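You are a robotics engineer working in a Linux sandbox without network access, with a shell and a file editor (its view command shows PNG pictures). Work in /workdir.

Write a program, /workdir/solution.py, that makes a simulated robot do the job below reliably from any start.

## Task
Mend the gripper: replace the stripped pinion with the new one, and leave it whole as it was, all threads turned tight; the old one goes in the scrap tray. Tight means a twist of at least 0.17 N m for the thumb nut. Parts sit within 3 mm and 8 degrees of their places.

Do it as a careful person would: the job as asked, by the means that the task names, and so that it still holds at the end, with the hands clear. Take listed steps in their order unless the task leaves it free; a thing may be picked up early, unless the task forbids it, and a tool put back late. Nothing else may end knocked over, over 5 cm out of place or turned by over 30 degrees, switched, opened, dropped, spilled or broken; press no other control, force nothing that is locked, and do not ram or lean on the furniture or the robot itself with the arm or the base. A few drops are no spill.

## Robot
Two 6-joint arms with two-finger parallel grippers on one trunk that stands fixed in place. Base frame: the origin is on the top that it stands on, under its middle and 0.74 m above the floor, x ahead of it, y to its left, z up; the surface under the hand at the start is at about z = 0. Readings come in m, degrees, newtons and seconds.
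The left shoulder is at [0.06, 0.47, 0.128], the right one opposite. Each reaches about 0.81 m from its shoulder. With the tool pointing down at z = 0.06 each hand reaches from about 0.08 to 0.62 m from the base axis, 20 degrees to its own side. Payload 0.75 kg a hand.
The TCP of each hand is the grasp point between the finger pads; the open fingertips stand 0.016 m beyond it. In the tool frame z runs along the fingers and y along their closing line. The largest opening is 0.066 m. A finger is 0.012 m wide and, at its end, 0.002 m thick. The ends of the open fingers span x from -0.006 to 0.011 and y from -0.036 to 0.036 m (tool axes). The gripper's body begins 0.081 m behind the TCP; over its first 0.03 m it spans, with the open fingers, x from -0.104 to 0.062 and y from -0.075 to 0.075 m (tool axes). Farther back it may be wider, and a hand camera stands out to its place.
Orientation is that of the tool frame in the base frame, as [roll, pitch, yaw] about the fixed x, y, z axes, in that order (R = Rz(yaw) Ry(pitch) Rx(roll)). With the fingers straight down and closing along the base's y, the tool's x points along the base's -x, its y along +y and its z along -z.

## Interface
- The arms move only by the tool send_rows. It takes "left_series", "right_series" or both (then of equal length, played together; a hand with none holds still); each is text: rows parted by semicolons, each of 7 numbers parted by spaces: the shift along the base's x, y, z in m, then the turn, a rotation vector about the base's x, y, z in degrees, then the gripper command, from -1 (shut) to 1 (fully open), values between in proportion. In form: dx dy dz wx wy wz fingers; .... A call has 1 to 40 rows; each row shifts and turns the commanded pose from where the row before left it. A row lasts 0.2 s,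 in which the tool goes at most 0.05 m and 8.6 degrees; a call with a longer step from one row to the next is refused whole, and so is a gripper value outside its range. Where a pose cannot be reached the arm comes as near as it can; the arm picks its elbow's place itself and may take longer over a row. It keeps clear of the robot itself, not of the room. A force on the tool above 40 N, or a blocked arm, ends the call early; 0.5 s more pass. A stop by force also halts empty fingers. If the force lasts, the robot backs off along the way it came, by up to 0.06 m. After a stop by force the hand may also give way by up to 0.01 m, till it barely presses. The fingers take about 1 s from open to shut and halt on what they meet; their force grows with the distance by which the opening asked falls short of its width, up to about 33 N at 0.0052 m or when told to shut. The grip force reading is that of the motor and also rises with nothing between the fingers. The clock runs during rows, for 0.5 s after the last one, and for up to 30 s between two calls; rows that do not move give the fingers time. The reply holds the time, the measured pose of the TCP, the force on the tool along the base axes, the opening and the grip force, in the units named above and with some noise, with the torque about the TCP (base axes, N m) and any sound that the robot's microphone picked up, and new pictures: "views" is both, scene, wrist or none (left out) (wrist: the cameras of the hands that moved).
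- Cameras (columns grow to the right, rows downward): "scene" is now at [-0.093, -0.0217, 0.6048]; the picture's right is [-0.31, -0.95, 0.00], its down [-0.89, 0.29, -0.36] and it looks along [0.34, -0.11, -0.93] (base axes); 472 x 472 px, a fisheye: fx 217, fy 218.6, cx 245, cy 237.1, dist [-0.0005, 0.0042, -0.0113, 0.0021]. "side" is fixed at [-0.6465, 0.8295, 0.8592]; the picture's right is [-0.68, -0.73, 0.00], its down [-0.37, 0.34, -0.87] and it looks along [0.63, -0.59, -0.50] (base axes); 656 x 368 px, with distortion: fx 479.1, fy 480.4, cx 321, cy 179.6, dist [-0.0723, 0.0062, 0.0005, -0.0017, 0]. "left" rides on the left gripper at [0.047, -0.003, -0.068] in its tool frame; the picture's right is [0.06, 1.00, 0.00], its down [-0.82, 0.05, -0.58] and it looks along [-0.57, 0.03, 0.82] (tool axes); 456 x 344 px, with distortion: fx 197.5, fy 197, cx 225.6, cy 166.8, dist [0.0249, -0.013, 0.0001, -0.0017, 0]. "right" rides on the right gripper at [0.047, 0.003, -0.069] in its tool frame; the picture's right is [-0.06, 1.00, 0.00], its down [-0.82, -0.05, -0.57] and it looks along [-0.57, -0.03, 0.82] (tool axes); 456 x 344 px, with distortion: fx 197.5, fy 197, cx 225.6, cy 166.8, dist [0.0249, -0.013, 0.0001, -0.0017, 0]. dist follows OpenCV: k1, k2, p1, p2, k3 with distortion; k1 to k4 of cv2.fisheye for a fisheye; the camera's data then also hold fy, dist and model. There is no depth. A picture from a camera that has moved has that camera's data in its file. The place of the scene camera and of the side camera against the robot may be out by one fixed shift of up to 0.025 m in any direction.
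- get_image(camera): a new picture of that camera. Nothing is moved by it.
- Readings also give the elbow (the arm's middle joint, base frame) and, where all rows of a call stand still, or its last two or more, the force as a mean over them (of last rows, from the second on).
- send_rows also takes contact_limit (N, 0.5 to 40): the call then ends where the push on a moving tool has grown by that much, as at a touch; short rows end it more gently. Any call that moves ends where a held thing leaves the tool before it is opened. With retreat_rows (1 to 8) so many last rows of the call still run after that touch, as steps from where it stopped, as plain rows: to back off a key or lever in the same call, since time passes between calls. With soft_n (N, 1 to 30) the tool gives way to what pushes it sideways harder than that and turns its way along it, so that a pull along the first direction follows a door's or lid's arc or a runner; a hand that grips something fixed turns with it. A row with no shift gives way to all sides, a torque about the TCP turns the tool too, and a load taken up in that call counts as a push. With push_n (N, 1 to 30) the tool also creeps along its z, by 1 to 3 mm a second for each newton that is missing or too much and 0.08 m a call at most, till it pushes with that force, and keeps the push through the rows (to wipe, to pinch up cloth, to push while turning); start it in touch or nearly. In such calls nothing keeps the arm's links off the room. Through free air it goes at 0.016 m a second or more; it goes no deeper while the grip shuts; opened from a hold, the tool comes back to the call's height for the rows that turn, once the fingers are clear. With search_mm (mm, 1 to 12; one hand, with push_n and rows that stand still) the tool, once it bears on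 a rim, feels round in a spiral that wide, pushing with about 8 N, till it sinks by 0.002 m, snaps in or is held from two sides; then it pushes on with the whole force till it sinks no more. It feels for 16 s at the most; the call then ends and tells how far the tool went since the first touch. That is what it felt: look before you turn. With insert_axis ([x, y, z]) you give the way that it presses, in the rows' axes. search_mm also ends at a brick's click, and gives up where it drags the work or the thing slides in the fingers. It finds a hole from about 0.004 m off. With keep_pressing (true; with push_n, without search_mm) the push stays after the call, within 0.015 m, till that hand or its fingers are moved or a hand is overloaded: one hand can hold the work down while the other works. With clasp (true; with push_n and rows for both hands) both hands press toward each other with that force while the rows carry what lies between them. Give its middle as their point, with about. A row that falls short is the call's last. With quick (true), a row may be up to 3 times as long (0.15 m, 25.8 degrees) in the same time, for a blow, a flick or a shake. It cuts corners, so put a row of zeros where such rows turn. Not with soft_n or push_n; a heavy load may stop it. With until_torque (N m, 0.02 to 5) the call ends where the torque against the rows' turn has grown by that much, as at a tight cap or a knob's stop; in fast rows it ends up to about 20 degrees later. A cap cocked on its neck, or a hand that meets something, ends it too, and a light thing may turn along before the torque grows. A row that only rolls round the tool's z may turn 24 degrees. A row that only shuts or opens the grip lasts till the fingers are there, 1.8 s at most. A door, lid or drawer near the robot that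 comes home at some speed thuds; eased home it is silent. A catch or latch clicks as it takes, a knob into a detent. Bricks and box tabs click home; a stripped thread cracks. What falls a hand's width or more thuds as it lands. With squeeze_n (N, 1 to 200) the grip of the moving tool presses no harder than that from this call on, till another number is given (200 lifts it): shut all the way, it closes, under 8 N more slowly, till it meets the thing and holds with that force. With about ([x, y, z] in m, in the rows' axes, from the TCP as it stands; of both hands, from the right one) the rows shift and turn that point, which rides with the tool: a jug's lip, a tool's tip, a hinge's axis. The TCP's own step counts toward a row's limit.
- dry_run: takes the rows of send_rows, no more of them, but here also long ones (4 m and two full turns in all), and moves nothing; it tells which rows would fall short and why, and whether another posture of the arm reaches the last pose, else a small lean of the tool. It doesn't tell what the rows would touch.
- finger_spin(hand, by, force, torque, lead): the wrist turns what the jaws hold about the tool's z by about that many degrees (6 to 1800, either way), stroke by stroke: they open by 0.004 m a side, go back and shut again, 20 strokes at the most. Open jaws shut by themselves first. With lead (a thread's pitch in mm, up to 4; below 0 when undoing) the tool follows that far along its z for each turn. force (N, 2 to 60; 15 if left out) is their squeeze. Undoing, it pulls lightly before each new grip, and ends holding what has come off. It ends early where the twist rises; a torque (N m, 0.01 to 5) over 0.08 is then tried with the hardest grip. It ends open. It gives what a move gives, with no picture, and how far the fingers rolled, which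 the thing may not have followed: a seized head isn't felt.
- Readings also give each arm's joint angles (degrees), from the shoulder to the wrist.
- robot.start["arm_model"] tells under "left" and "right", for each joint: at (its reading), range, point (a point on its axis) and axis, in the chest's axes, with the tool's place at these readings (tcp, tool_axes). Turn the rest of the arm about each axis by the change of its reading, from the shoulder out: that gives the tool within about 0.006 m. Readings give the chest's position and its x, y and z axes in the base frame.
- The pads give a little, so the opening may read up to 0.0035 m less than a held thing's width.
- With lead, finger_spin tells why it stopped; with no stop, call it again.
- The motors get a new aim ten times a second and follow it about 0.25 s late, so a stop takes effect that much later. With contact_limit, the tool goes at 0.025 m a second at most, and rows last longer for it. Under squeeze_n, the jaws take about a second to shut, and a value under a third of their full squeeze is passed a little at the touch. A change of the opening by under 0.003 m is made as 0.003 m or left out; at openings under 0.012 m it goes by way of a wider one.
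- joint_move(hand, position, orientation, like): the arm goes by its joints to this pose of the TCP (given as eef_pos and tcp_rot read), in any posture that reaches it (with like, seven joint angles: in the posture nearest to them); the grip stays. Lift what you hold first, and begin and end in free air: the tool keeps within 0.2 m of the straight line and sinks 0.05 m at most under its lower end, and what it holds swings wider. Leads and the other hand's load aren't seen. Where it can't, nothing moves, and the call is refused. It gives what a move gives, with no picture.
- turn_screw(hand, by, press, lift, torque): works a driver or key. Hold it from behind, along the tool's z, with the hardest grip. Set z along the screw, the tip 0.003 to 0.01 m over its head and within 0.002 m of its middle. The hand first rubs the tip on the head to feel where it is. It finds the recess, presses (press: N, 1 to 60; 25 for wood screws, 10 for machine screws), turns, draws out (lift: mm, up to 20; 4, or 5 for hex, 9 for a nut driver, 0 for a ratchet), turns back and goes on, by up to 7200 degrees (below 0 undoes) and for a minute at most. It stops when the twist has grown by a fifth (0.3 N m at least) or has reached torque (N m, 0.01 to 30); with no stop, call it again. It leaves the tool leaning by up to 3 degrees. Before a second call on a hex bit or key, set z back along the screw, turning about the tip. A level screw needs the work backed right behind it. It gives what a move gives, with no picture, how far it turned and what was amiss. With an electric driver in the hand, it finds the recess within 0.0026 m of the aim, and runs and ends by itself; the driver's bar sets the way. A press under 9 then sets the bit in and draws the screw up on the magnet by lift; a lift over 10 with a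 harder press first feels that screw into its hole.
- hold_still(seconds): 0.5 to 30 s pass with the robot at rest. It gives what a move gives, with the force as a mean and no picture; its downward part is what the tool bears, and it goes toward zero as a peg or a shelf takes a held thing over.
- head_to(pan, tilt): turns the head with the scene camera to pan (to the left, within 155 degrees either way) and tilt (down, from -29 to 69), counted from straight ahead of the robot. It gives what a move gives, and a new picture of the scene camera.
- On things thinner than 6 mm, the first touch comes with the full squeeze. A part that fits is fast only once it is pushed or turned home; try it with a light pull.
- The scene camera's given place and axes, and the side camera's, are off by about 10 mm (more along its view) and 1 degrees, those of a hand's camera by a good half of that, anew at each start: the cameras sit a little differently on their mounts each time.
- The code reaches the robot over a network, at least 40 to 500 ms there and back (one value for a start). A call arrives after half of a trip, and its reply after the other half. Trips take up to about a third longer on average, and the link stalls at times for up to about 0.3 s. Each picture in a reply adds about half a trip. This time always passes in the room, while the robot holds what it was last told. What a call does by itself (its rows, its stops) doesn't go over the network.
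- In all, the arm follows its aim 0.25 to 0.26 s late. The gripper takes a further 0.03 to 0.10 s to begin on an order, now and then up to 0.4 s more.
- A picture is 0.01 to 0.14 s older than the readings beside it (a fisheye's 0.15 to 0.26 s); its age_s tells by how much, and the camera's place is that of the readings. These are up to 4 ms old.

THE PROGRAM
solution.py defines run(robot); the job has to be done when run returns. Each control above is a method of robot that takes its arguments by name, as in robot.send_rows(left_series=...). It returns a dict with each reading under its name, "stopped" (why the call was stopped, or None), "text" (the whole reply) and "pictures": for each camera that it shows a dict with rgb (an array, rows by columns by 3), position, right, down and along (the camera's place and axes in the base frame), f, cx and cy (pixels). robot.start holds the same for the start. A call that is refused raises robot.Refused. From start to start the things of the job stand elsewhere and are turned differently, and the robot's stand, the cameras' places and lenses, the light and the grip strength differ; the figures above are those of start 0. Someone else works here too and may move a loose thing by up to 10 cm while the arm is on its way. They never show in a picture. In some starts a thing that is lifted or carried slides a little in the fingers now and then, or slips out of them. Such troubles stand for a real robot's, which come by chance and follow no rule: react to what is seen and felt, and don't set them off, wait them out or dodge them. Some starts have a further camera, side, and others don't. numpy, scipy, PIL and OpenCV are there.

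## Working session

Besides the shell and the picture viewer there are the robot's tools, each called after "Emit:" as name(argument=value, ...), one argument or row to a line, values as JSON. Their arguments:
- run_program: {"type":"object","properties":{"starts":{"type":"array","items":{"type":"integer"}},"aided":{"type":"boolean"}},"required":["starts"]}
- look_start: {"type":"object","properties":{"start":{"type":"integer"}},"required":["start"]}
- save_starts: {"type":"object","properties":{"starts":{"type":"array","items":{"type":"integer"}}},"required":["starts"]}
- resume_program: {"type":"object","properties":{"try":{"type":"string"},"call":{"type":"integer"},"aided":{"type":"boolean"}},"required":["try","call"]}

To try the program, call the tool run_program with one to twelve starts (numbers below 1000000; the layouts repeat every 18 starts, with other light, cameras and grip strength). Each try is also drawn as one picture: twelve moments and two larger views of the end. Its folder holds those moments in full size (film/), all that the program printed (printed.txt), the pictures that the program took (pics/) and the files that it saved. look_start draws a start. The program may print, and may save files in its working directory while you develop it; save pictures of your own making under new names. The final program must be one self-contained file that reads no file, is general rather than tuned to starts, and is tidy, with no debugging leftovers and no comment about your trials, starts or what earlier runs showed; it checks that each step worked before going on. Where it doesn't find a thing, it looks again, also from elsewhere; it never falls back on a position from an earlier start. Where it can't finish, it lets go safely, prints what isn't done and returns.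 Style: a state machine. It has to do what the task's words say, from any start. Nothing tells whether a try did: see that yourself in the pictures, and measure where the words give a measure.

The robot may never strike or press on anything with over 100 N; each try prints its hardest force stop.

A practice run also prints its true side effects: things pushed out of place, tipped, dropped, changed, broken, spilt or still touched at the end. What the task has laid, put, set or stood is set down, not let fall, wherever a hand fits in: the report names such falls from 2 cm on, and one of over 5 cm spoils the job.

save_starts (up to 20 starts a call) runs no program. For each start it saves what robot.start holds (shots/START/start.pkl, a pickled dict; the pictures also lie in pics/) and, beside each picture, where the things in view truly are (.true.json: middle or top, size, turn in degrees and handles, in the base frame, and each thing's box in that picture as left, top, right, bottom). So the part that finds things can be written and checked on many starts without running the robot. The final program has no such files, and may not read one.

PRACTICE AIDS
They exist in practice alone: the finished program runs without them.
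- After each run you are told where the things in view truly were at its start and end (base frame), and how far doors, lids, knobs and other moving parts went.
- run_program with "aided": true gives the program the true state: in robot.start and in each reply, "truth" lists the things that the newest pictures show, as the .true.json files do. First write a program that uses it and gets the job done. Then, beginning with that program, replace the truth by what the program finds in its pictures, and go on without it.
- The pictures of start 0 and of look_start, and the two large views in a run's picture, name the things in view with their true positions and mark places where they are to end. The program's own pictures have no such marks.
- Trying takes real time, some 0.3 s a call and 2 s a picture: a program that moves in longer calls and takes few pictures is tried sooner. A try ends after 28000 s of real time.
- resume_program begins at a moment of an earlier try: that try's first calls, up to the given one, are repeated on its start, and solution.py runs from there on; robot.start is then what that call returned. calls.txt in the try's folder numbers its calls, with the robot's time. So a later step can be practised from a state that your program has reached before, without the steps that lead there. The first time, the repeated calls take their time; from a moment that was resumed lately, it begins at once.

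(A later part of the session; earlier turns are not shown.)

View /tmp/m.png

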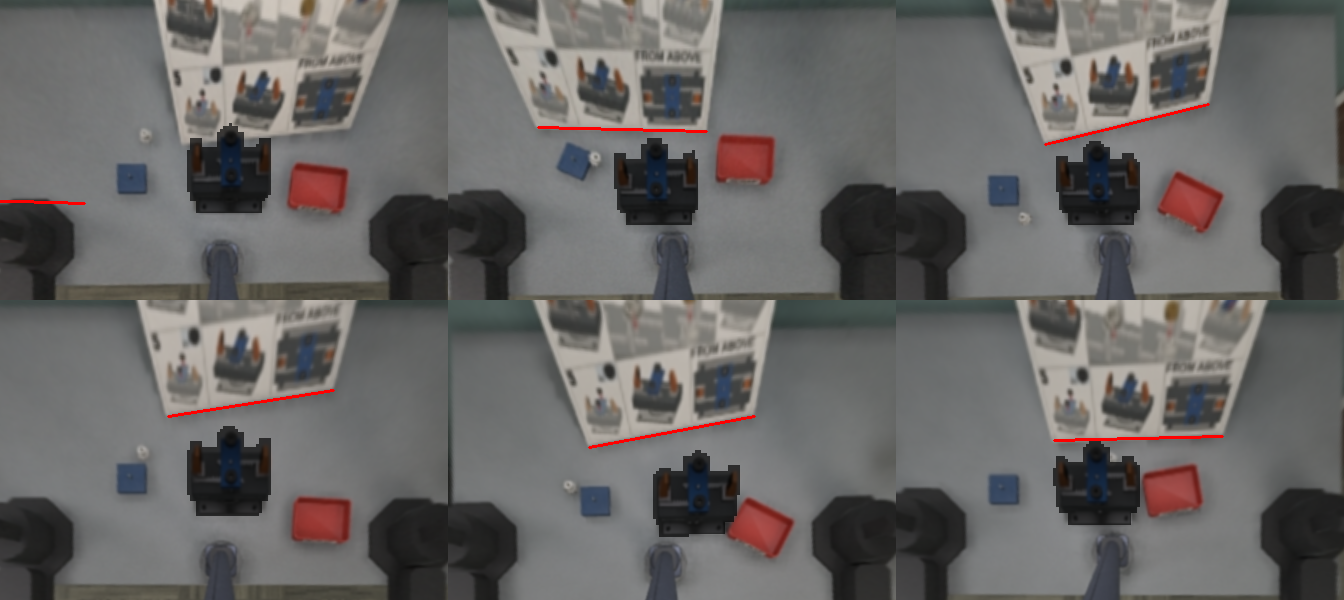

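```bash
cd /workdir; wc -l src/* dev/*; cat src/10_vision.py src/20_models.py
```

```text
   263 src/10_vision.py
   147 src/20_models.py
    78 src/25_map.py
   251 src/30_hand.py
   142 src/40_bench.py
   167 src/50_eyes.py
   407 src/60_job.py
    43 dev/base0.py
     3 dev/build.sh
    59 dev/bundle.py
    42 dev/exp1.py
    57 dev/exp2.py
    12 dev/exp3.py
    31 dev/kin0.py
    24 dev/lay.py
     3 dev/lg.sh
    13 dev/lib.py
   103 dev/log.py
    21 dev/lv.py
    64 dev/models0.py
    26 dev/mont.py
    13 dev/mounts.pkl
    26 dev/ov.py
    13 dev/track.py
   247 dev/vis.py
  2255 total
import cv2
import numpy as np
from scipy.spatial import ConvexHull
from scipy.spatial.transform import Rotation

X, Y, Z = np.eye(3)


# ---------------------------------------------------------------- geometry

def rot(vector):
    return Rotation.from_rotvec(vector, degrees=True).as_matrix()


def turn_of(matrix):
    return Rotation.from_matrix(matrix[:3, :3]).as_rotvec(degrees=True)


def pose(place=(0, 0, 0), axes=None):
    matrix = np.eye(4)
    matrix[:3, 3] = place
    if axes is not None:
        matrix[:3, :3] = axes
    return matrix


def inv(matrix):
    return pose(-matrix[:3, :3].T @ matrix[:3, 3], matrix[:3, :3].T)


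def apply(matrix, points):
    return np.asarray(points, float) @ matrix[:3, :3].T + matrix[:3, 3]


def unit(vectors):
    return vectors / np.maximum(np.linalg.norm(vectors, axis=-1, keepdims=True), 1e-9)


def circle(x, y, z, radius, count, phase=0.0):
    angles = np.radians(phase) + np.arange(count) * 2 * np.pi / count
    return np.c_[x + radius * np.cos(angles), y + radius * np.sin(angles), np.full(count, z)]


def rectangle(x0, x1, y0, y1, z):
    return np.array([(x0, y0, z), (x1, y0, z), (x1, y1, z), (x0, y1, z)], float)


class Shape:
    """Edge samples, to be matched in pictures, and convex solids, which hide things."""

    def __init__(self, step=1.3):
        self.step = step
        self.rows = np.zeros((0, 8))      # point, tangent, radius of a round flank, weight
        self.solids = []

    def line(self, a, b, radius=0.0, weight=1.0):
        a, b = np.array(a, float), np.array(b, float)
        count = max(1, int(np.linalg.norm(b - a) / self.step))
        points = a + np.outer((np.arange(count) + 0.5) / count, b - a)
        rest = np.tile([*unit(b - a), radius, weight], (count, 1))
        self.rows = np.vstack([self.rows, np.c_[points, rest]])

    def loop(self, corners, weight=1.0):
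        for a, b in zip(corners, np.roll(corners, -1, axis=0)):
            self.line(a, b, weight=weight)

    def ring(self, x, y, z, radius, weight=1.0):
        points = circle(x, y, z, radius, max(12, int(2 * np.pi * radius / self.step)))
        tangents = unit(np.cross(Z, points - (x, y, z)))
        self.rows = np.vstack([self.rows, np.c_[points, tangents, np.tile([0, weight], (len(points), 1))]])

    def rod(self, a, b, radius, weight=1.0):
        self.line(a, b, radius, weight)
        self.line(a, b, -radius, weight)

    def solid(self, *point_sets):
        planes = ConvexHull(np.vstack(point_sets)).equations
        self.solids.append(planes[np.unique(planes.round(4), axis=0, return_index=True)[1]])

    def prism(self, lower, upper, weight=1.0):
        self.solid(lower, upper)
        self.loop(lower, weight)
        self.loop(upper, weight)
        for a, b in zip(lower, upper):
            self.line(a, b, weight=weight)

    def box(self, x0, x1, y0, y1, z0, z1, weight=1.0):
        self.prism(rectangle(x0, x1, y0, y1, z0), rectangle(x0, x1, y0, y1, z1), weight)

    def cylinder(self, x, y, z0, z1, radius, weight=1.0):
        self.solid(circle(x, y, z0, radius, 18), circle(x, y, z1, radius, 18))
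        self.ring(x, y, z0, radius, weight)
        self.ring(x, y, z1, radius, weight)
        self.rod((x, y, z0), (x, y, z1), radius, weight)

    def add(self, other, where=np.eye(4)):
        rows = other.rows.copy()
        rows[:, :3] = apply(where, rows[:, :3])
        rows[:, 3:6] = rows[:, 3:6] @ where[:3, :3].T
        self.rows = np.vstack([self.rows, rows])
        self.solids += [planes @ inv(where) for planes in other.solids]
        return self

    def contour(self, in_camera):
        """The edge samples and their tangents in the camera's frame."""
        points = apply(in_camera, self.rows[:, :3])
        tangents = self.rows[:, 3:6] @ in_camera[:3, :3].T
        radius = self.rows[:, 6:7]
        across = points - tangents * np.sum(points * tangents, axis=1, keepdims=True)
        sine = np.minimum(abs(radius) / np.maximum(np.linalg.norm(across, axis=1, keepdims=True), 1e-6), 1)
        side = unit(np.cross(tangents, points))
        return points + radius * np.sqrt(1 - sine ** 2) * side - abs(radius) * sine * unit(across), tangents

    def hides(self, in_camera, points, margin):
        """Which points of the camera's frame lie behind the solids, grown by margin."""
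        if not self.solids or not len(points):
            return np.zeros(len(points), bool)
        planes = np.vstack(self.solids) @ inv(in_camera)
        starts = np.cumsum([0] + [len(s) for s in self.solids[:-1]])
        slope = (points @ planes[:, :3].T).astype(np.float32)
        slope[slope == 0] = 1e-9
        cut = (margin - planes[:, 3]).astype(np.float32) / slope
        enter = np.maximum.reduceat(np.where(slope < 0, cut, 0), starts, axis=1)
        leave = np.minimum.reduceat(np.where(slope > 0, cut, 1), starts, axis=1)
        return (enter < leave).any(axis=1)


# ---------------------------------------------------------------- pictures

class View:
    """One picture with its lens."""

    def __init__(self, picture):
        self.rgb = np.ascontiguousarray(picture["rgb"])
        self.size = np.array(self.rgb.shape[1::-1])
        self.focal = np.array([picture["f"], picture.get("fy", picture["f"])])
        self.centre = np.array([picture["cx"], picture["cy"]])
        self.dist = np.array(picture.get("dist", np.zeros(5)), float)
        self.fisheye = picture.get("model") == "fisheye"
        self.given = pose(1000 * np.array(picture["position"]), Rotation.from_matrix(
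            np.array([picture["right"], picture["down"], picture["along"]]).T).as_matrix())
        self.smooth = cv2.GaussianBlur(self.rgb.astype(np.float32), (0, 0), 0.7)

    def project(self, points):
        points = np.atleast_2d(points)
        flat = points[:, :2] / np.maximum(points[:, 2:], 1e-3)
        square = np.sum(flat ** 2, axis=1, keepdims=True)
        if self.fisheye:
            angle = np.arctan(np.sqrt(square))
            bent = angle * (1 + sum(k * angle ** (2 * i + 2) for i, k in enumerate(self.dist)))
            return self.centre + self.focal * unit(flat) * bent
        k1, k2, p1, p2, k3 = self.dist
        square = np.minimum(square, 3.0)
        x, y = flat[:, :1], flat[:, 1:]
        skew = np.c_[2 * p1 * x * y + p2 * (square + 2 * x * x), p1 * (square + 2 * y * y) + 2 * p2 * x * y]
        return self.centre + self.focal * (flat * (1 + square * (k1 + square * (k2 + square * k3))) + skew)

    def rays(self, pixels):
        pixels = np.array(pixels, float).reshape(-1, 1, 2)
        lens = np.array([[self.focal[0], 0, self.centre[0]], [0, self.focal[1], self.centre[1]], [0, 0, 1]])
        undistort = cv2.fisheye.undistortPoints if self.fisheye else cv2.undistortPoints
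        flat = undistort(pixels, lens, self.dist).reshape(-1, 2)
        return unit(np.c_[flat, np.ones(len(flat))])

    def inside(self, pixels, border=3):
        return np.all((pixels >= border) & (pixels < self.size - border), axis=-1)

    def colours(self, pixels):
        pixels = np.atleast_2d(pixels).astype(np.float32)
        grid = pixels if pixels.ndim == 3 else pixels[:, None]
        found = cv2.remap(self.smooth, grid, None, cv2.INTER_LINEAR, borderMode=cv2.BORDER_REPLICATE)
        return found.reshape(*pixels.shape[:-1], 3)

    def edges(self, pixels, normals, reach):
        """Along each normal: the offset and the clarity (0 to 1) of every edge within reach."""
        offsets = np.arange(-reach - 1.5, reach + 1.6, 0.5)
        line = pixels[:, None] + offsets[None, :, None] * normals[:, None]
        along = (normals[:, ::-1] * (1, -1))[:, None]
        profile = sum(self.colours(line + k * along) for k in (-1, 0, 1)) / 3
        slope = np.linalg.norm(profile[:, 2:] - profile[:, :-2], axis=2)
        twist = np.linalg.norm(self.colours(line + along) - self.colours(line - along), axis=2)[:, 2:-2] / 2
        left, middle, right = slope[:, :-2], slope[:, 1:-1], slope[:, 2:]
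        peak = (middle > left) & (middle >= right)
        shift = 0.25 * (left - right) / np.minimum(left - 2 * middle + right, -1e-6)
        floor = 4.0 + 0.05 * profile[:, 2:-2].mean(axis=2)
        clarity = middle ** 2 / (middle ** 2 + floor ** 2 + 4 * twist ** 2)
        return offsets[2:-2] + np.clip(shift, -0.5, 0.5), np.where(peak, clarity, 0) ** 2


def outline(view, shape, in_camera, keep=slice(None)):
    """The shape's edge samples: in the camera's frame, as pixels, and their normals in the picture."""
    points, tangents = (part[keep] for part in shape.contour(in_camera))
    pixels = view.project(points)
    along = unit(view.project(points + 0.05 * tangents) - pixels)
    return points, pixels, along[:, ::-1] * (1, -1)


def visible(view, shape, in_camera, screens):
    points, tangents = shape.contour(in_camera)
    keep = np.flatnonzero((points[:, 2] > 15) & view.inside(view.project(points)) & (shape.rows[:, 7] > 0)
                          & (abs(np.sum(unit(points) * tangents, axis=1)) < 0.985))
    for screen, where, margin in [*screens, (shape, in_camera, -0.15)]:
        keep = keep[~screen.hides(where, points[keep], margin)]
    return keep


class Fit:
    def __init__(self, in_camera, support=0.0, count=0, spread=np.full(6, 99.0)):
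        self.pose = in_camera     # the shape in the camera's frame
        self.support = support    # the share of its visible edges that the picture confirms
        self.count = count        # how many edge samples are confirmed
        self.spread = spread      # standard error of the turn and of the shift


def fit_shape(view, shape, guess, frame, sigma, screens=(), reaches=(5, 3, 2, 1.5, 1.5), start=None):
    """Move the shape from its guess till its edges lie on those of the picture.

    sigma says how far the guess may be out: three turns about, and three shifts along, the axes of frame.
    """
    weights = 1 / np.array(sigma, float) ** 2
    now = guess if start is None else start
    result = Fit(now)
    for reach in reaches:
        keep = visible(view, shape, now, screens)
        if len(keep) < 8:
            return Fit(now)
        points, pixels, normals = outline(view, shape, now, keep)
        offsets, clarity = view.edges(pixels, normals, reach)
        local = apply(inv(frame), points)
        moves = [np.radians(np.cross(axis, local)) for axis in (X, Y, Z)] + [X, Y, Z]
        jacobian = np.stack([np.sum((view.project(points + 0.01 * move @ frame[:3, :3].T) - pixels) * normals, axis=1)
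                             for move in moves], axis=1) / 0.01
        gone = inv(frame) @ now @ inv(guess) @ frame
        gone = np.r_[turn_of(gone), gone[:3, 3]]
        step = np.zeros(6)
        rows = np.arange(len(keep))
        for width in reach * np.array([0.6, 0.45, 0.35, 0.3]):
            misses = offsets - (jacobian @ step)[:, None]
            scores = clarity / (1 + (misses / width) ** 2) ** 2
            best = scores.argmax(axis=1)
            trust = scores[rows, best] * shape.rows[keep, 7] / max(width, 0.6) ** 2
            normal = jacobian.T @ (jacobian * trust[:, None]) + np.diag(weights)
            step = step + np.linalg.solve(normal, jacobian.T @ (trust * misses[rows, best]) - weights * (gone + step))
        now = frame @ pose(step[3:], rot(step[:3])) @ inv(frame) @ now
        good = (abs(misses[rows, best]) < 0.8) & (clarity[rows, best] > 0.15)
        result = Fit(now, good.mean(), int(good.sum()), np.sqrt(np.diag(np.linalg.inv(normal))))
    return result


def slide_shape(view, shape, guess, screens, reach):
    """The guess, shifted across the picture by up to reach pixels to where most of its edges are found."""
    keep = visible(view, shape, guess, screens)
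    if len(keep) < 8:
        return guess
    keep = keep[::1 + len(keep) // 500]
    points, pixels, normals = outline(view, shape, guess, keep)
    offsets, clarity = view.edges(pixels, normals, round(reach * 1.45))
    clarity = cv2.GaussianBlur(clarity.astype(np.float32), (0, 0), 2.5, sigmaY=0.01)
    steps = np.arange(-reach, reach + 1.0)
    shifts = np.stack(np.meshgrid(steps, steps), axis=-1).reshape(-1, 2)
    columns = np.round(2 * (shifts @ normals.T) + (clarity.shape[1] - 1) / 2).astype(int)
    best = shifts[clarity[np.arange(len(keep)), np.clip(columns, 0, clarity.shape[1] - 1)].sum(axis=1).argmax()]
    return pose((*(best * np.median(points[:, 2]) / view.focal), 0)) @ guess


# ---------------------------------------------------------------- the things (mm; origin under the middle, z up)

STUD_X = 36.0           # the studs stand on either side of the shaft
DECK = 74.0             # top of the housing
SHAFT_TOP, STUD_TOP, JAW_TOP = 117.0, 126.0, 151.5
TEETH = 14
LEAFLET_WIDTH = 420.0
TIP = 16.0              # fingertips beyond the TCP
PAD_X = 2.5             # middle of the finger pads, along the tool's x


def pin_shape(radius, tip_radius, bottom, top):
    shape = Shape()
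    shape.solid(circle(0, 0, bottom, radius, 12), circle(0, 0, top - 2, radius, 12), circle(0, 0, top, tip_radius, 12))
    shape.rod(bottom * Z, (top - 2) * Z, radius)
    shape.ring(0, 0, top, tip_radius)
    return shape


def fixture_shape():
    half = Shape()
    half.box(-15.7, 15.7, 54.4, 81.0, DECK, 89.6)
    jaw = [(60.3, 89.6), (80.9, 89.6), (80.9, 102.1), (67.1, JAW_TOP), (60.3, JAW_TOP)]
    half.prism(*[np.array([(x, y, z) for y, z in jaw]) for x in (-9.7, 9.7)])
    half.box(-8.9, 8.9, 57.4, 60.3, 120.2, JAW_TOP)
    half.solid(*[rectangle(-23.8, -16.5, -27.8, 79.8, z) for z in (DECK, 81.9)])
    for z in (DECK, 81.9):
        half.line((-23.8, -27.8, z), (-23.8, 79.8, z))
    for y in (-27.8, 79.8):
        half.line((-23.8, y, 81.9), (-16.5, y, 81.9))
    for y in np.pi + 2 * np.pi * np.arange(-4, 8):
        for side in (-1, 1):
            half.line((-12.0, y + side * 0.7, 81.9), (-16.5, y + side * 2.4, 81.9))
    half.prism(circle(STUD_X, 0, DECK, 6.95, 6), circle(STUD_X, 0, 106, 6.95, 6))
    half.add(pin_shape(3.0, 2.0, 106, STUD_TOP), pose(STUD_X * X))
    shape = Shape(1.9)
    core = [rectangle(-42.6, 42.6, -81.5, 81.5, z) for z in (41, DECK - 3)]
    bulge = unit(np.array([way for way in np.ndindex(3, 3, 3) if way != (1, 1, 1)]) - 1.0)
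    shape.solid(*[corner + 3 * bulge for corner in np.vstack(core)])
    for lower, upper in zip(*core):
        shape.rod(lower, upper, 3)
    for corners in core:
        for a, b in zip(corners, np.roll(corners, 1, axis=0)):
            shape.rod(a, b, 3)
    shape.box(-63.5, 63.5, -73.6, 73.6, 0, 7.7)
    return shape.add(half).add(half, pose(axes=rot(180 * Z))).add(pin_shape(4.0, 2.6, DECK, SHAFT_TOP))


def plate_shape():
    shape = Shape()
    shape.box(-49, 49, -19.9, 19.9, 0, 8)
    for x, radius in ((-STUD_X, 3.8), (0, 4.9), (STUD_X, 3.8)):
        shape.ring(x, 0, 8, radius)
    return shape


def nut_shape():
    shape = Shape(0.9)
    shape.cylinder(0, 0, 0, 9.4, 6.55)
    shape.cylinder(0, 0, 9.4, 20, 12.5)
    shape.ring(0, 0, 20, 3.35)
    return shape


def bush_shape():
    shape = Shape(0.9)
    shape.cylinder(0, 0, 0, 11.4, 10.0)
    shape.ring(0, 0, 11.4, 4.4)
    return shape


def pinion_shape():
    """A tooth points along x."""
    tooth, lower = Shape(0.9), np.array([(11.5, -1.85, 0), (16, -0.8, 0), (16, 0.8, 0), (11.5, 1.85, 0)])
    upper = lower + 8 * Z
    tooth.solid(lower, upper)
    for k in range(3):
        tooth.line(upper[k], upper[k + 1])
        tooth.line(lower[k], lower[k + 1], weight=0.4)
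    for k in (1, 2):
        tooth.line(lower[k], upper[k], weight=0.6)
    shape = Shape(0.9)
    shape.solid(circle(0, 0, 0, 11.5, TEETH), circle(0, 0, 8, 11.5, TEETH))
    shape.cylinder(0, 0, 8, 20, 8.95)
    shape.ring(0, 0, 20, 4.25)
    for k in range(TEETH):
        shape.add(tooth, pose(axes=rot(k * 360 / TEETH * Z)))
    return shape


def tray_shape():
    shape = Shape(2.0)
    shape.solid(rectangle(-63, 63, -48, 48, 0), rectangle(-63, 63, -48, 48, 4))
    for half_turn in (np.eye(4), pose(axes=rot(180 * Z))):
        walls = Shape(2.0)
        walls.solid(*[rectangle(61.5, 65, -50, 50, z) for z in (0, 32)])
        walls.solid(*[rectangle(-65, 65, 46.5, 50, z) for z in (0, 32)])
        for inset, z in ((0, 32), (3.5, 32), (0, 0)):
            walls.line((65 - inset, -42, z), (65 - inset, 42, z))
            walls.line((-57, 50 - inset, z), (57, 50 - inset, z))
        shape.add(walls, half_turn)
    return shape


def fingers_shape(gap):
    """The robot's own fingers in the tool's frame."""
    shape = Shape(0.9)
    for side in (1, -1):
        finger = Shape(0.9)
        finger.line((-1.4, 0.2, TIP), (-22.5, 5.85, -45))
        finger.line((-1.4, 0.2, TIP), (8.6, 0.2, TIP), weight=3)
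        finger.line((8.6, 1.75, TIP), (16.0, 17, -20))
        shape.add(finger, pose((0, side * gap / 2, 0), np.diag([1.0, side, 1.0])))
    return shape


def finger_corners(gap):
    blade = [(-1.3, 0, TIP), (8.7, 0, TIP), (-1.3, 2, TIP), (8.7, 2, TIP),
             (-26, 6, -55), (23, 6, -45), (23, 28, -45), (-26, 28, -55)]
    root = [(x, y, z) for x, z in ((-19, -40), (18, -30), (28, -45), (28, -80), (-19, -80)) for y in (4, 40)]
    return [(np.array(points) + (0, gap / 2, 0)) * (1, side, 1) for side in (1, -1) for points in (blade, root)]


def fingers_bulk(gap):
    shape = Shape()
    for corners in finger_corners(gap):
        shape.solid(corners)
    return shape


def skin(solids, spacing):
    """Points all over the faces of convex solids, given by their corners."""
    points = [np.vstack(solids)]
    for corners in solids:
        for a, b, c in corners[ConvexHull(corners).simplices]:
            count = 1 + int(np.linalg.norm([b - a, c - a, c - b], axis=1).max() / spacing)
            u, v = np.nonzero(np.add.outer(range(count + 1), range(count + 1)) <= count)
            points.append(a + (np.outer(u, b - a) + np.outer(v, c - a)) / count)
    points = np.vstack(points)
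    return points[np.unique(np.round(points / spacing), axis=0, return_index=True)[1]]


BODY = skin([np.vstack([rectangle(*box[:4], z) for z in box[4:]]) for box in (
    (-40, 35, -76, 76, -115, -80), (-40, 40, -40, 40, -240, -115),
    (-105, -40, -26, 26, -140, -88), (34, 63, -16, 16, -92, -60))], 10.0)
```

```bash
cd /workdir; cat src/25_map.py src/30_hand.py
```

```text
# ---------------------------------------------------------------- the table from above

CELL = 2.5
CELLS = np.stack(np.meshgrid(np.arange(-100, 650, CELL), np.arange(-560, 560, CELL), indexing="ij"), axis=-1)


def blur(image, millimetres):
    return cv2.GaussianBlur(image.astype(np.float32), (0, 0), millimetres / CELL)


def disc(millimetres):
    return cv2.getStructuringElement(cv2.MORPH_ELLIPSE, (int(millimetres / CELL) | 1,) * 2)


class Chart:
    """A picture, laid flat on a level plane; screens (shape, pose in the camera's frame, margin) are left out."""

    def __init__(self, view, camera, height=0.0, screens=()):
        points = apply(inv(camera), np.c_[CELLS.reshape(-1, 2), np.full(CELLS.size // 2, height)])
        pixels = view.project(points).reshape(CELLS.shape)
        self.tone = np.log(view.colours(pixels) + 8)
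        ahead = points[:, 2] > (0.2 if view.fisheye else 0.55) * np.linalg.norm(points, axis=1)
        self.seen = view.inside(pixels) & ahead.reshape(CELLS.shape[:2])
        coarse = self.seen[::3, ::3].copy()
        points = points.reshape(*CELLS.shape[:2], 3)[::3, ::3]
        for screen, where, margin in screens:
            coarse[coarse] = ~screen.hides(where, points[coarse], margin)
        self.seen &= np.kron(coarse, np.ones((3, 3), bool))[:self.seen.shape[0], :self.seen.shape[1]]
        table = self.seen & (abs(CELLS - (200, 0)) < (260, 420)).all(axis=2)
        self.tone -= np.median(self.tone[table], axis=0) if table.any() else 0

    def blobs(self, tint, width, count=6):
        """Patches of a tint, narrower than width, the clearest first: (strength, middle, direction in degrees)."""
        level = blur(np.maximum(self.tone @ np.array(tint, float), -0.3), 2.0)
        ground = cv2.erode(np.where(self.seen, level, np.float32(9)), disc(width))
        ground = cv2.dilate(np.where(self.seen, ground, np.float32(-9)), disc(width))
        excess = np.where(self.seen, level - ground, 0)
        strength, found = blur(excess, width / 6), []
        for _ in range(count):
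            peak = np.unravel_index(strength.argmax(), strength.shape)
            if strength[peak] < 0.04:
                break
            labels = cv2.connectedComponents((blur(excess, width / 12) > 0.55 * strength[peak]).astype(np.uint8))[1]
            distance = np.linalg.norm(CELLS - CELLS[peak], axis=2)
            patch = (labels == labels[peak]) & (distance < 1.5 * width)
            if labels[peak] and patch.sum() > 3:
                length = np.linalg.eigh(np.cov(CELLS[patch].T))[1][:, 1]
                found.append((strength[peak], CELLS[patch].mean(axis=0), np.degrees(np.arctan2(*length[::-1]))))
                strength[patch] = 0
            strength[distance < 0.55 * width] = 0
        return found

    def free_room(self):
        """For each cell, how far the bare table extends round it."""
        tone = blur(self.tone, 3.0)
        slope = np.sqrt(sum(np.sum(part ** 2, axis=2) for part in np.gradient(tone, axis=(0, 1))))
        bare = self.seen & (slope < 0.045) & (np.ptp(tone, axis=2) < 0.2) & (tone.mean(axis=2) > -0.75)
        specks = cv2.morphologyEx((~bare).astype(np.uint8), cv2.MORPH_OPEN, np.ones((2, 2), np.uint8))
        return CELL * cv2.distanceTransform(np.pad(1 - specks, 1), cv2.DIST_L2, 5)[1:-1, 1:-1]

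    def leaflet(self):
        """The pose of the leaflet's foot, a long straight step up in brightness; None if there is none."""
        light, best = blur(self.tone.mean(axis=2), 2.0), (0.05, None)
        middle = np.array(light.shape[::-1]) / 2
        usable = (self.seen & (CELLS[..., 0] > 100) & (np.ptp(self.tone, axis=2) < 0.4)).astype(np.float32)
        for angle in np.arange(-60, 60.1, 1.5):
            turn = cv2.getRotationMatrix2D(tuple(middle), angle, 1)
            level, known = (cv2.warpAffine(image, turn, light.shape[::-1]) for image in (light, usable))
            step = np.clip(np.roll(level, -2, 0) - np.roll(level, 2, 0), -0.12, 0.12)
            score = cv2.blur(step * (np.roll(known, -3, 0) * np.roll(known, 3, 0) > 0.99).astype(np.float32),
                             (int(LEAFLET_WIDTH / CELL), 3))
            row, column = np.unravel_index(score.argmax(), score.shape)
            if score[row, column] > best[0]:
                cell = cv2.invertAffineTransform(turn) @ (column, row, 1)
                best = score[row, column], pose((*(CELLS[0, 0] + CELL * cell[::-1]), 0), rot(-angle * Z))
        return best[1]


# ---------------------------------------------------------------- one arm

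DOWN = rot(180 * Y)                                     # fingers down, closing along y, camera on the near side
JOINTS = [0, 1, 3, 4, 5, 6]                             # the third joint in the readings doesn't turn
PLAY = np.array([0.13, 1.1, 0.3, 0.2, 0.2, 0.2])        # degrees by which each joint trails its aim
RUN_UP = np.array([0.35, -0.8, -0.7, 0.9, 0.9, 0.8])    # back-off that frees every joint and lifts the tool
WRIST_BACK = 200.0                                      # from the TCP to the wrist
WRIST_REACH = 597.0                                     # from the shoulder to the wrist, elbow still bent
NEAREST = 170.0                                         # from the shoulder's upright axis to the TCP
ROLL = 166.0                                            # how far the wrist may roll either way


class Trouble(Exception):
    """A step didn't work out."""


def between(a, b, share):
    return pose(a[:3, 3] + share * (b[:3, 3] - a[:3, 3]), rot(share * turn_of(b @ inv(a))) @ a[:3, :3])


def difference(a, b):
    """Shift and turn from pose a to pose b."""
    return np.r_[b[:3, 3] - a[:3, 3], turn_of(b @ inv(a))]


def shifted(matrix, shift):
    return pose(matrix[:3, 3] + shift, matrix[:3, :3])


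class Hand:
    """An arm with its gripper and camera. Poses are true ones: the readings, corrected by what the camera saw."""

    def __init__(self, robot, side):
        self.robot, self.side = robot, side
        model, chest = robot.start["arm_model"][side], np.array(robot.start["chest position"])
        self.home = np.array(model["at"])[JOINTS]
        self.limits = np.array([*np.array(model["range"])[JOINTS[:5]], (-720, 720)])
        self.pivots = 1000 * (np.array(model["point"])[JOINTS] + chest)
        self.axes = unit(np.array(model["axis"])[JOINTS])
        self.home_pose = pose(1000 * (model["tcp"] + chest),
                              Rotation.from_matrix(np.array(model["tool_axes"]).T).as_matrix())
        self.shoulder = self.pivots[1]
        self.roll_sense = np.sign(self.axes[5] @ self.home_pose[:3, 2])
        self.error = np.eye(4)      # shift and turn from the reading to the true pose
        self.lead = np.zeros(6)     # how far each joint's aim lies ahead of the joint, for its friction
        self.bias = np.zeros(6)     # and how much farther, for the weight that it bears
        self.grip = 1.0
        self.take(robot.start)
        self.aim = self.reading     # the pose that the arm was last told
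        self.mount = inv(self.reading) @ View(self.picture()).given

    def take(self, reply):
        self.reply = reply
        self.stopped = reply["stopped"]
        self.gap = 1000 * reply[self.side + "_finger_gap"]
        self.reading = pose(1000 * np.array(reply[self.side + "_eef_pos"]),
                            Rotation.from_euler("xyz", reply[self.side + "_tcp_rot"], degrees=True).as_matrix())
        self.joints = self.solve(self.reading, np.array(reply[self.side + "_joint angles"])[JOINTS])

    @property
    def tool(self):
        return pose(self.reading[:3, 3] + self.error[:3, 3], self.error[:3, :3] @ self.reading[:3, :3])

    @property
    def camera(self):
        return self.tool @ self.mount

    def as_read(self, target):
        return pose(target[:3, 3] - self.error[:3, 3], self.error[:3, :3].T @ target[:3, :3])

    def correct(self, true_tool):
        change = difference(self.reading, true_tool)
        self.error = pose(change[:3], rot(change[3:]))

    def forward(self, joints):
        """The tool's pose at these joint angles, and its Jacobian."""
        chain, axes, pivots = np.eye(4), [], []
        for turn, axis, pivot in zip(rot(self.axes * (joints - self.home)[:, None]), self.axes, self.pivots):
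            axes.append(chain[:3, :3] @ axis)
            pivots.append(apply(chain, pivot))
            chain = chain @ pose(pivot - turn @ pivot, turn)
        tool, axes = chain @ self.home_pose, np.array(axes)
        return tool, np.vstack([np.radians(np.cross(axes, tool[:3, 3] - pivots)).T, axes.T])

    def solve(self, target, joints):
        for _ in range(12):
            tool, jacobian = self.forward(joints)
            miss = difference(tool, target)
            if abs(miss).max() < 0.01:
                break
            step = np.linalg.solve(jacobian.T @ jacobian + 1e-4 * np.eye(6), jacobian.T @ miss)
            joints = np.clip(joints + step / max(1.0, abs(step).max() / 15), *self.limits.T)
        return joints

    def stretch(self, target):
        """By how much the wrist would lie beyond the arm's reach."""
        return np.linalg.norm(apply(self.as_read(target), -WRIST_BACK * Z) - self.shoulder) - WRIST_REACH

    def leaned(self, target):
        """The pose, leaning back towards the shoulder as far as the reach demands."""
        axis = unit(np.cross(target[:3, 3] - self.shoulder, Z))
        for angle in range(0, 46, 2):
            leaning = pose(target[:3, 3], rot(angle * axis) @ target[:3, :3])
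            if self.stretch(leaning) < 0:
                break
        return leaning

    def path_to(self, target, pace):
        """Joint angles along the straight way to the pose; the wrist rolls the way that its range allows."""
        begin = self.tool
        twist = np.degrees(np.arctan2(*(inv(begin) @ target)[1::-1, 0]))
        untwisted = target @ pose(axes=rot(-twist * Z))
        roll = self.solve(self.as_read(self.leaned(untwisted)), self.joints)[5] + self.roll_sense * twist
        twist -= self.roll_sense * 360 * np.round(roll / 360)
        change = difference(begin, untwisted)
        turn = np.hypot(np.linalg.norm(change[3:]), twist)
        count = 2 + int(max(np.linalg.norm(change[:3]) / pace, turn / max(6, pace / 4)))
        path, joints = [], self.joints
        for share in np.arange(1, count + 1) / count:
            on_way = between(begin, untwisted, share) @ pose(axes=rot(share * twist * Z))
            joints = self.solve(self.as_read(self.leaned(on_way)), joints)
            path.append(joints)

    def reaches(self, target):
        if self.stretch(target) > 0 or np.linalg.norm((target[:3, 3] - self.shoulder)[:2]) < NEAREST:
            return False
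        goal = self.path_to(target, 200)[-1]
        return abs(goal[5]) < ROLL and abs(difference(self.forward(goal)[0], self.as_read(target))).max() < 0.5

    def sync(self):
        """In free air: set the arm's aim to where the arm is, so that it is known exactly."""
        reply, self.aim, self.lead, self.bias = self.reply, self.reading, np.zeros(6), np.zeros(6)
        self.take(self.robot.joint_move(hand=self.side, position=reply[self.side + "_eef_pos"],
                                        orientation=reply[self.side + "_tcp_rot"],
                                        like=reply[self.side + "_joint angles"]))

    def send(self, steps):
        """Rows of shifts (mm) and turns."""
        text = "; ".join(" ".join(f"{v:.6f}" for v in (*(step[:3] / 1000), *step[3:], self.grip)) for step in steps)
        self.take(self.robot.send_rows(**{self.side + "_series": text}))
        for step in steps:
            self.aim = pose(self.aim[:3, 3] + step[:3], rot(step[3:]) @ self.aim[:3, :3])
        if self.stopped or "out of reach" in self.reply["text"]:
            self.aim, self.lead, self.bias = self.reading, np.zeros(6), np.zeros(6)
        if self.stopped:
            raise Trouble(f"the {self.side} arm was stopped: {self.stopped}")

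    def follow(self, path, free=True, start=None):
        """Go through these joint angles with the aims leading by the joints' play.

        In free air the lead is let go at the end, lest the arm creep on, and the miss is kept for the next move.
        """
        steps, joints, aim = [], self.joints if start is None else start, self.aim
        for index, then in enumerate([*path, path[-1], path[-1], path[-1]]):
            self.lead = np.clip(self.lead + 10 * (then - joints), -PLAY, PLAY)
            if free and index == len(path) + 2:
                self.lead = 0.2 * self.lead
            joints, before, aim = then, aim, self.forward(then + self.lead + self.bias)[0]
            step = difference(before, aim)
            count = 1 + int(max(np.linalg.norm(step[:3]) / 48, np.linalg.norm(step[3:]) / 8.4))
            steps += [step / count] * count
        for batch in np.array_split(steps, 1 + (len(steps) - 1) // 40):
            self.send(batch)
        if free:
            self.bias = self.solve(self.aim, self.joints) - self.joints - self.lead

    def move(self, target, pace=22.0):
        """Go straight to the pose through free air, by pace mm a row."""
        legs = 1 + int(np.linalg.norm(difference(self.tool, target)[:3]) / 130)
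        for leg in np.array_split(self.path_to(target, pace), legs):
            self.follow(leg)

    def feel(self, shift, lag=3.5, step=3.0):
        """Shift the tool in small steps till it lags that far behind; tells how far it got."""
        begin, joints, length = self.tool, self.joints, np.linalg.norm(shift)
        count, gone = int(np.ceil(length / step)), 0.0
        for share in np.arange(1, count + 1) / count:
            before, joints = joints, self.solve(self.as_read(shifted(begin, share * shift)), joints)
            self.follow([(before + joints) / 2, joints], free=False, start=before)
            gone = difference(begin, self.tool)[:3] @ shift / length
            if share * length - gone > lag:
                break
        return gone

    def ease(self):
        """Stop pressing and twisting."""
        self.lead = np.zeros(6)
        self.follow([self.joints], free=False)

    def settle(self, target, within=0.7, point=TIP * Z, tries=8):
        """Bring a point of the tool exactly to its place, by short run-ups from the same side."""
        for attempt in range(tries):
            miss = apply(target, point) - apply(self.tool, point)
            askew = np.linalg.norm(turn_of(target @ inv(self.tool)))
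            slack = 1 + 0.1 * attempt
            if np.hypot(*miss[:2]) < within * slack and abs(miss[2]) < 2 * within * slack and askew < 1.2 * slack:
                return
            goal = self.solve(self.as_read(between(self.tool, target, 1.0 if attempt < 2 else 0.65)), self.joints)
            sway = self.forward(goal)[1][:3]
            back = RUN_UP * (1, 1, 1, -np.sign(sway[:, 0] @ sway[:, 3]), 1, 1)
            self.follow([goal + share * back for share in (1, 1, 0.8, 0.6, 0.4, 0.2, 0)])

    def roll(self, angle, pace=15.0):
        """Turn the wrist alone, anticlockwise as seen from above, and keep whatever else the arm was told."""
        before = self.lead[5]
        self.lead[5] = -np.sign(angle) * self.roll_sense * PLAY[5]
        turn = (self.roll_sense * (self.lead[5] - before) - angle) * self.aim[:3, 2]
        count = 1 + int(abs(angle) / pace)
        self.send([np.r_[0, 0, 0, turn / count]] * count + [np.zeros(6)] * 4)

    def twist(self):
        """The torque against a clockwise roll, with the wrist's own friction."""
        return -np.array(self.reply[self.side + "_wrist_torque"]) @ self.reading[:3, 2]

    def open_to(self, gap):
        self.grip = float(np.clip(gap / 33 - 1, -1, 1))
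        self.send([np.zeros(6)] * 3)

    def shut(self):
        self.grip = -1.0
        self.send([np.zeros(6)] * 4)

    def picture(self):
        return self.robot.get_image(camera=self.side)["pictures"][self.side]

    def look(self):
        return View(self.picture())

    def screens(self):
        return [(fingers_bulk(self.gap), inv(self.mount), 1.0)]

    def find_mount(self, view):
        """Learn from a picture of the open fingers where the camera sits; tells whether they were seen."""
        fingers = fingers_shape(self.gap)
        keep = np.flatnonzero(view.inside(view.project(fingers.contour(inv(self.mount))[0]), 10))[::2]

        def contrast(shift):
            _, pixels, normals = outline(view, fingers, inv(shifted(self.mount, shift)), keep)
            step = np.linalg.norm(view.colours(pixels + 1.8 * normals) - view.colours(pixels - 1.8 * normals), axis=1)
            return np.mean(np.minimum(step, 50) * view.inside(pixels))

        best = max(((x, y, z) for x in np.arange(-12, 15, 1.5) for y in np.arange(-12, 13, 1.5)
                    for z in np.arange(-14, 15, 2.0)), key=contrast)
        fit = fit_shape(view, fingers, inv(self.mount), np.eye(4), (0.4, 0.4, 0.4, 6, 6, 6),
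                        start=inv(shifted(self.mount, best)))
        if fit.support > 0.75:
            self.mount = inv(fit.pose)
        return fit.support > 0.75
```

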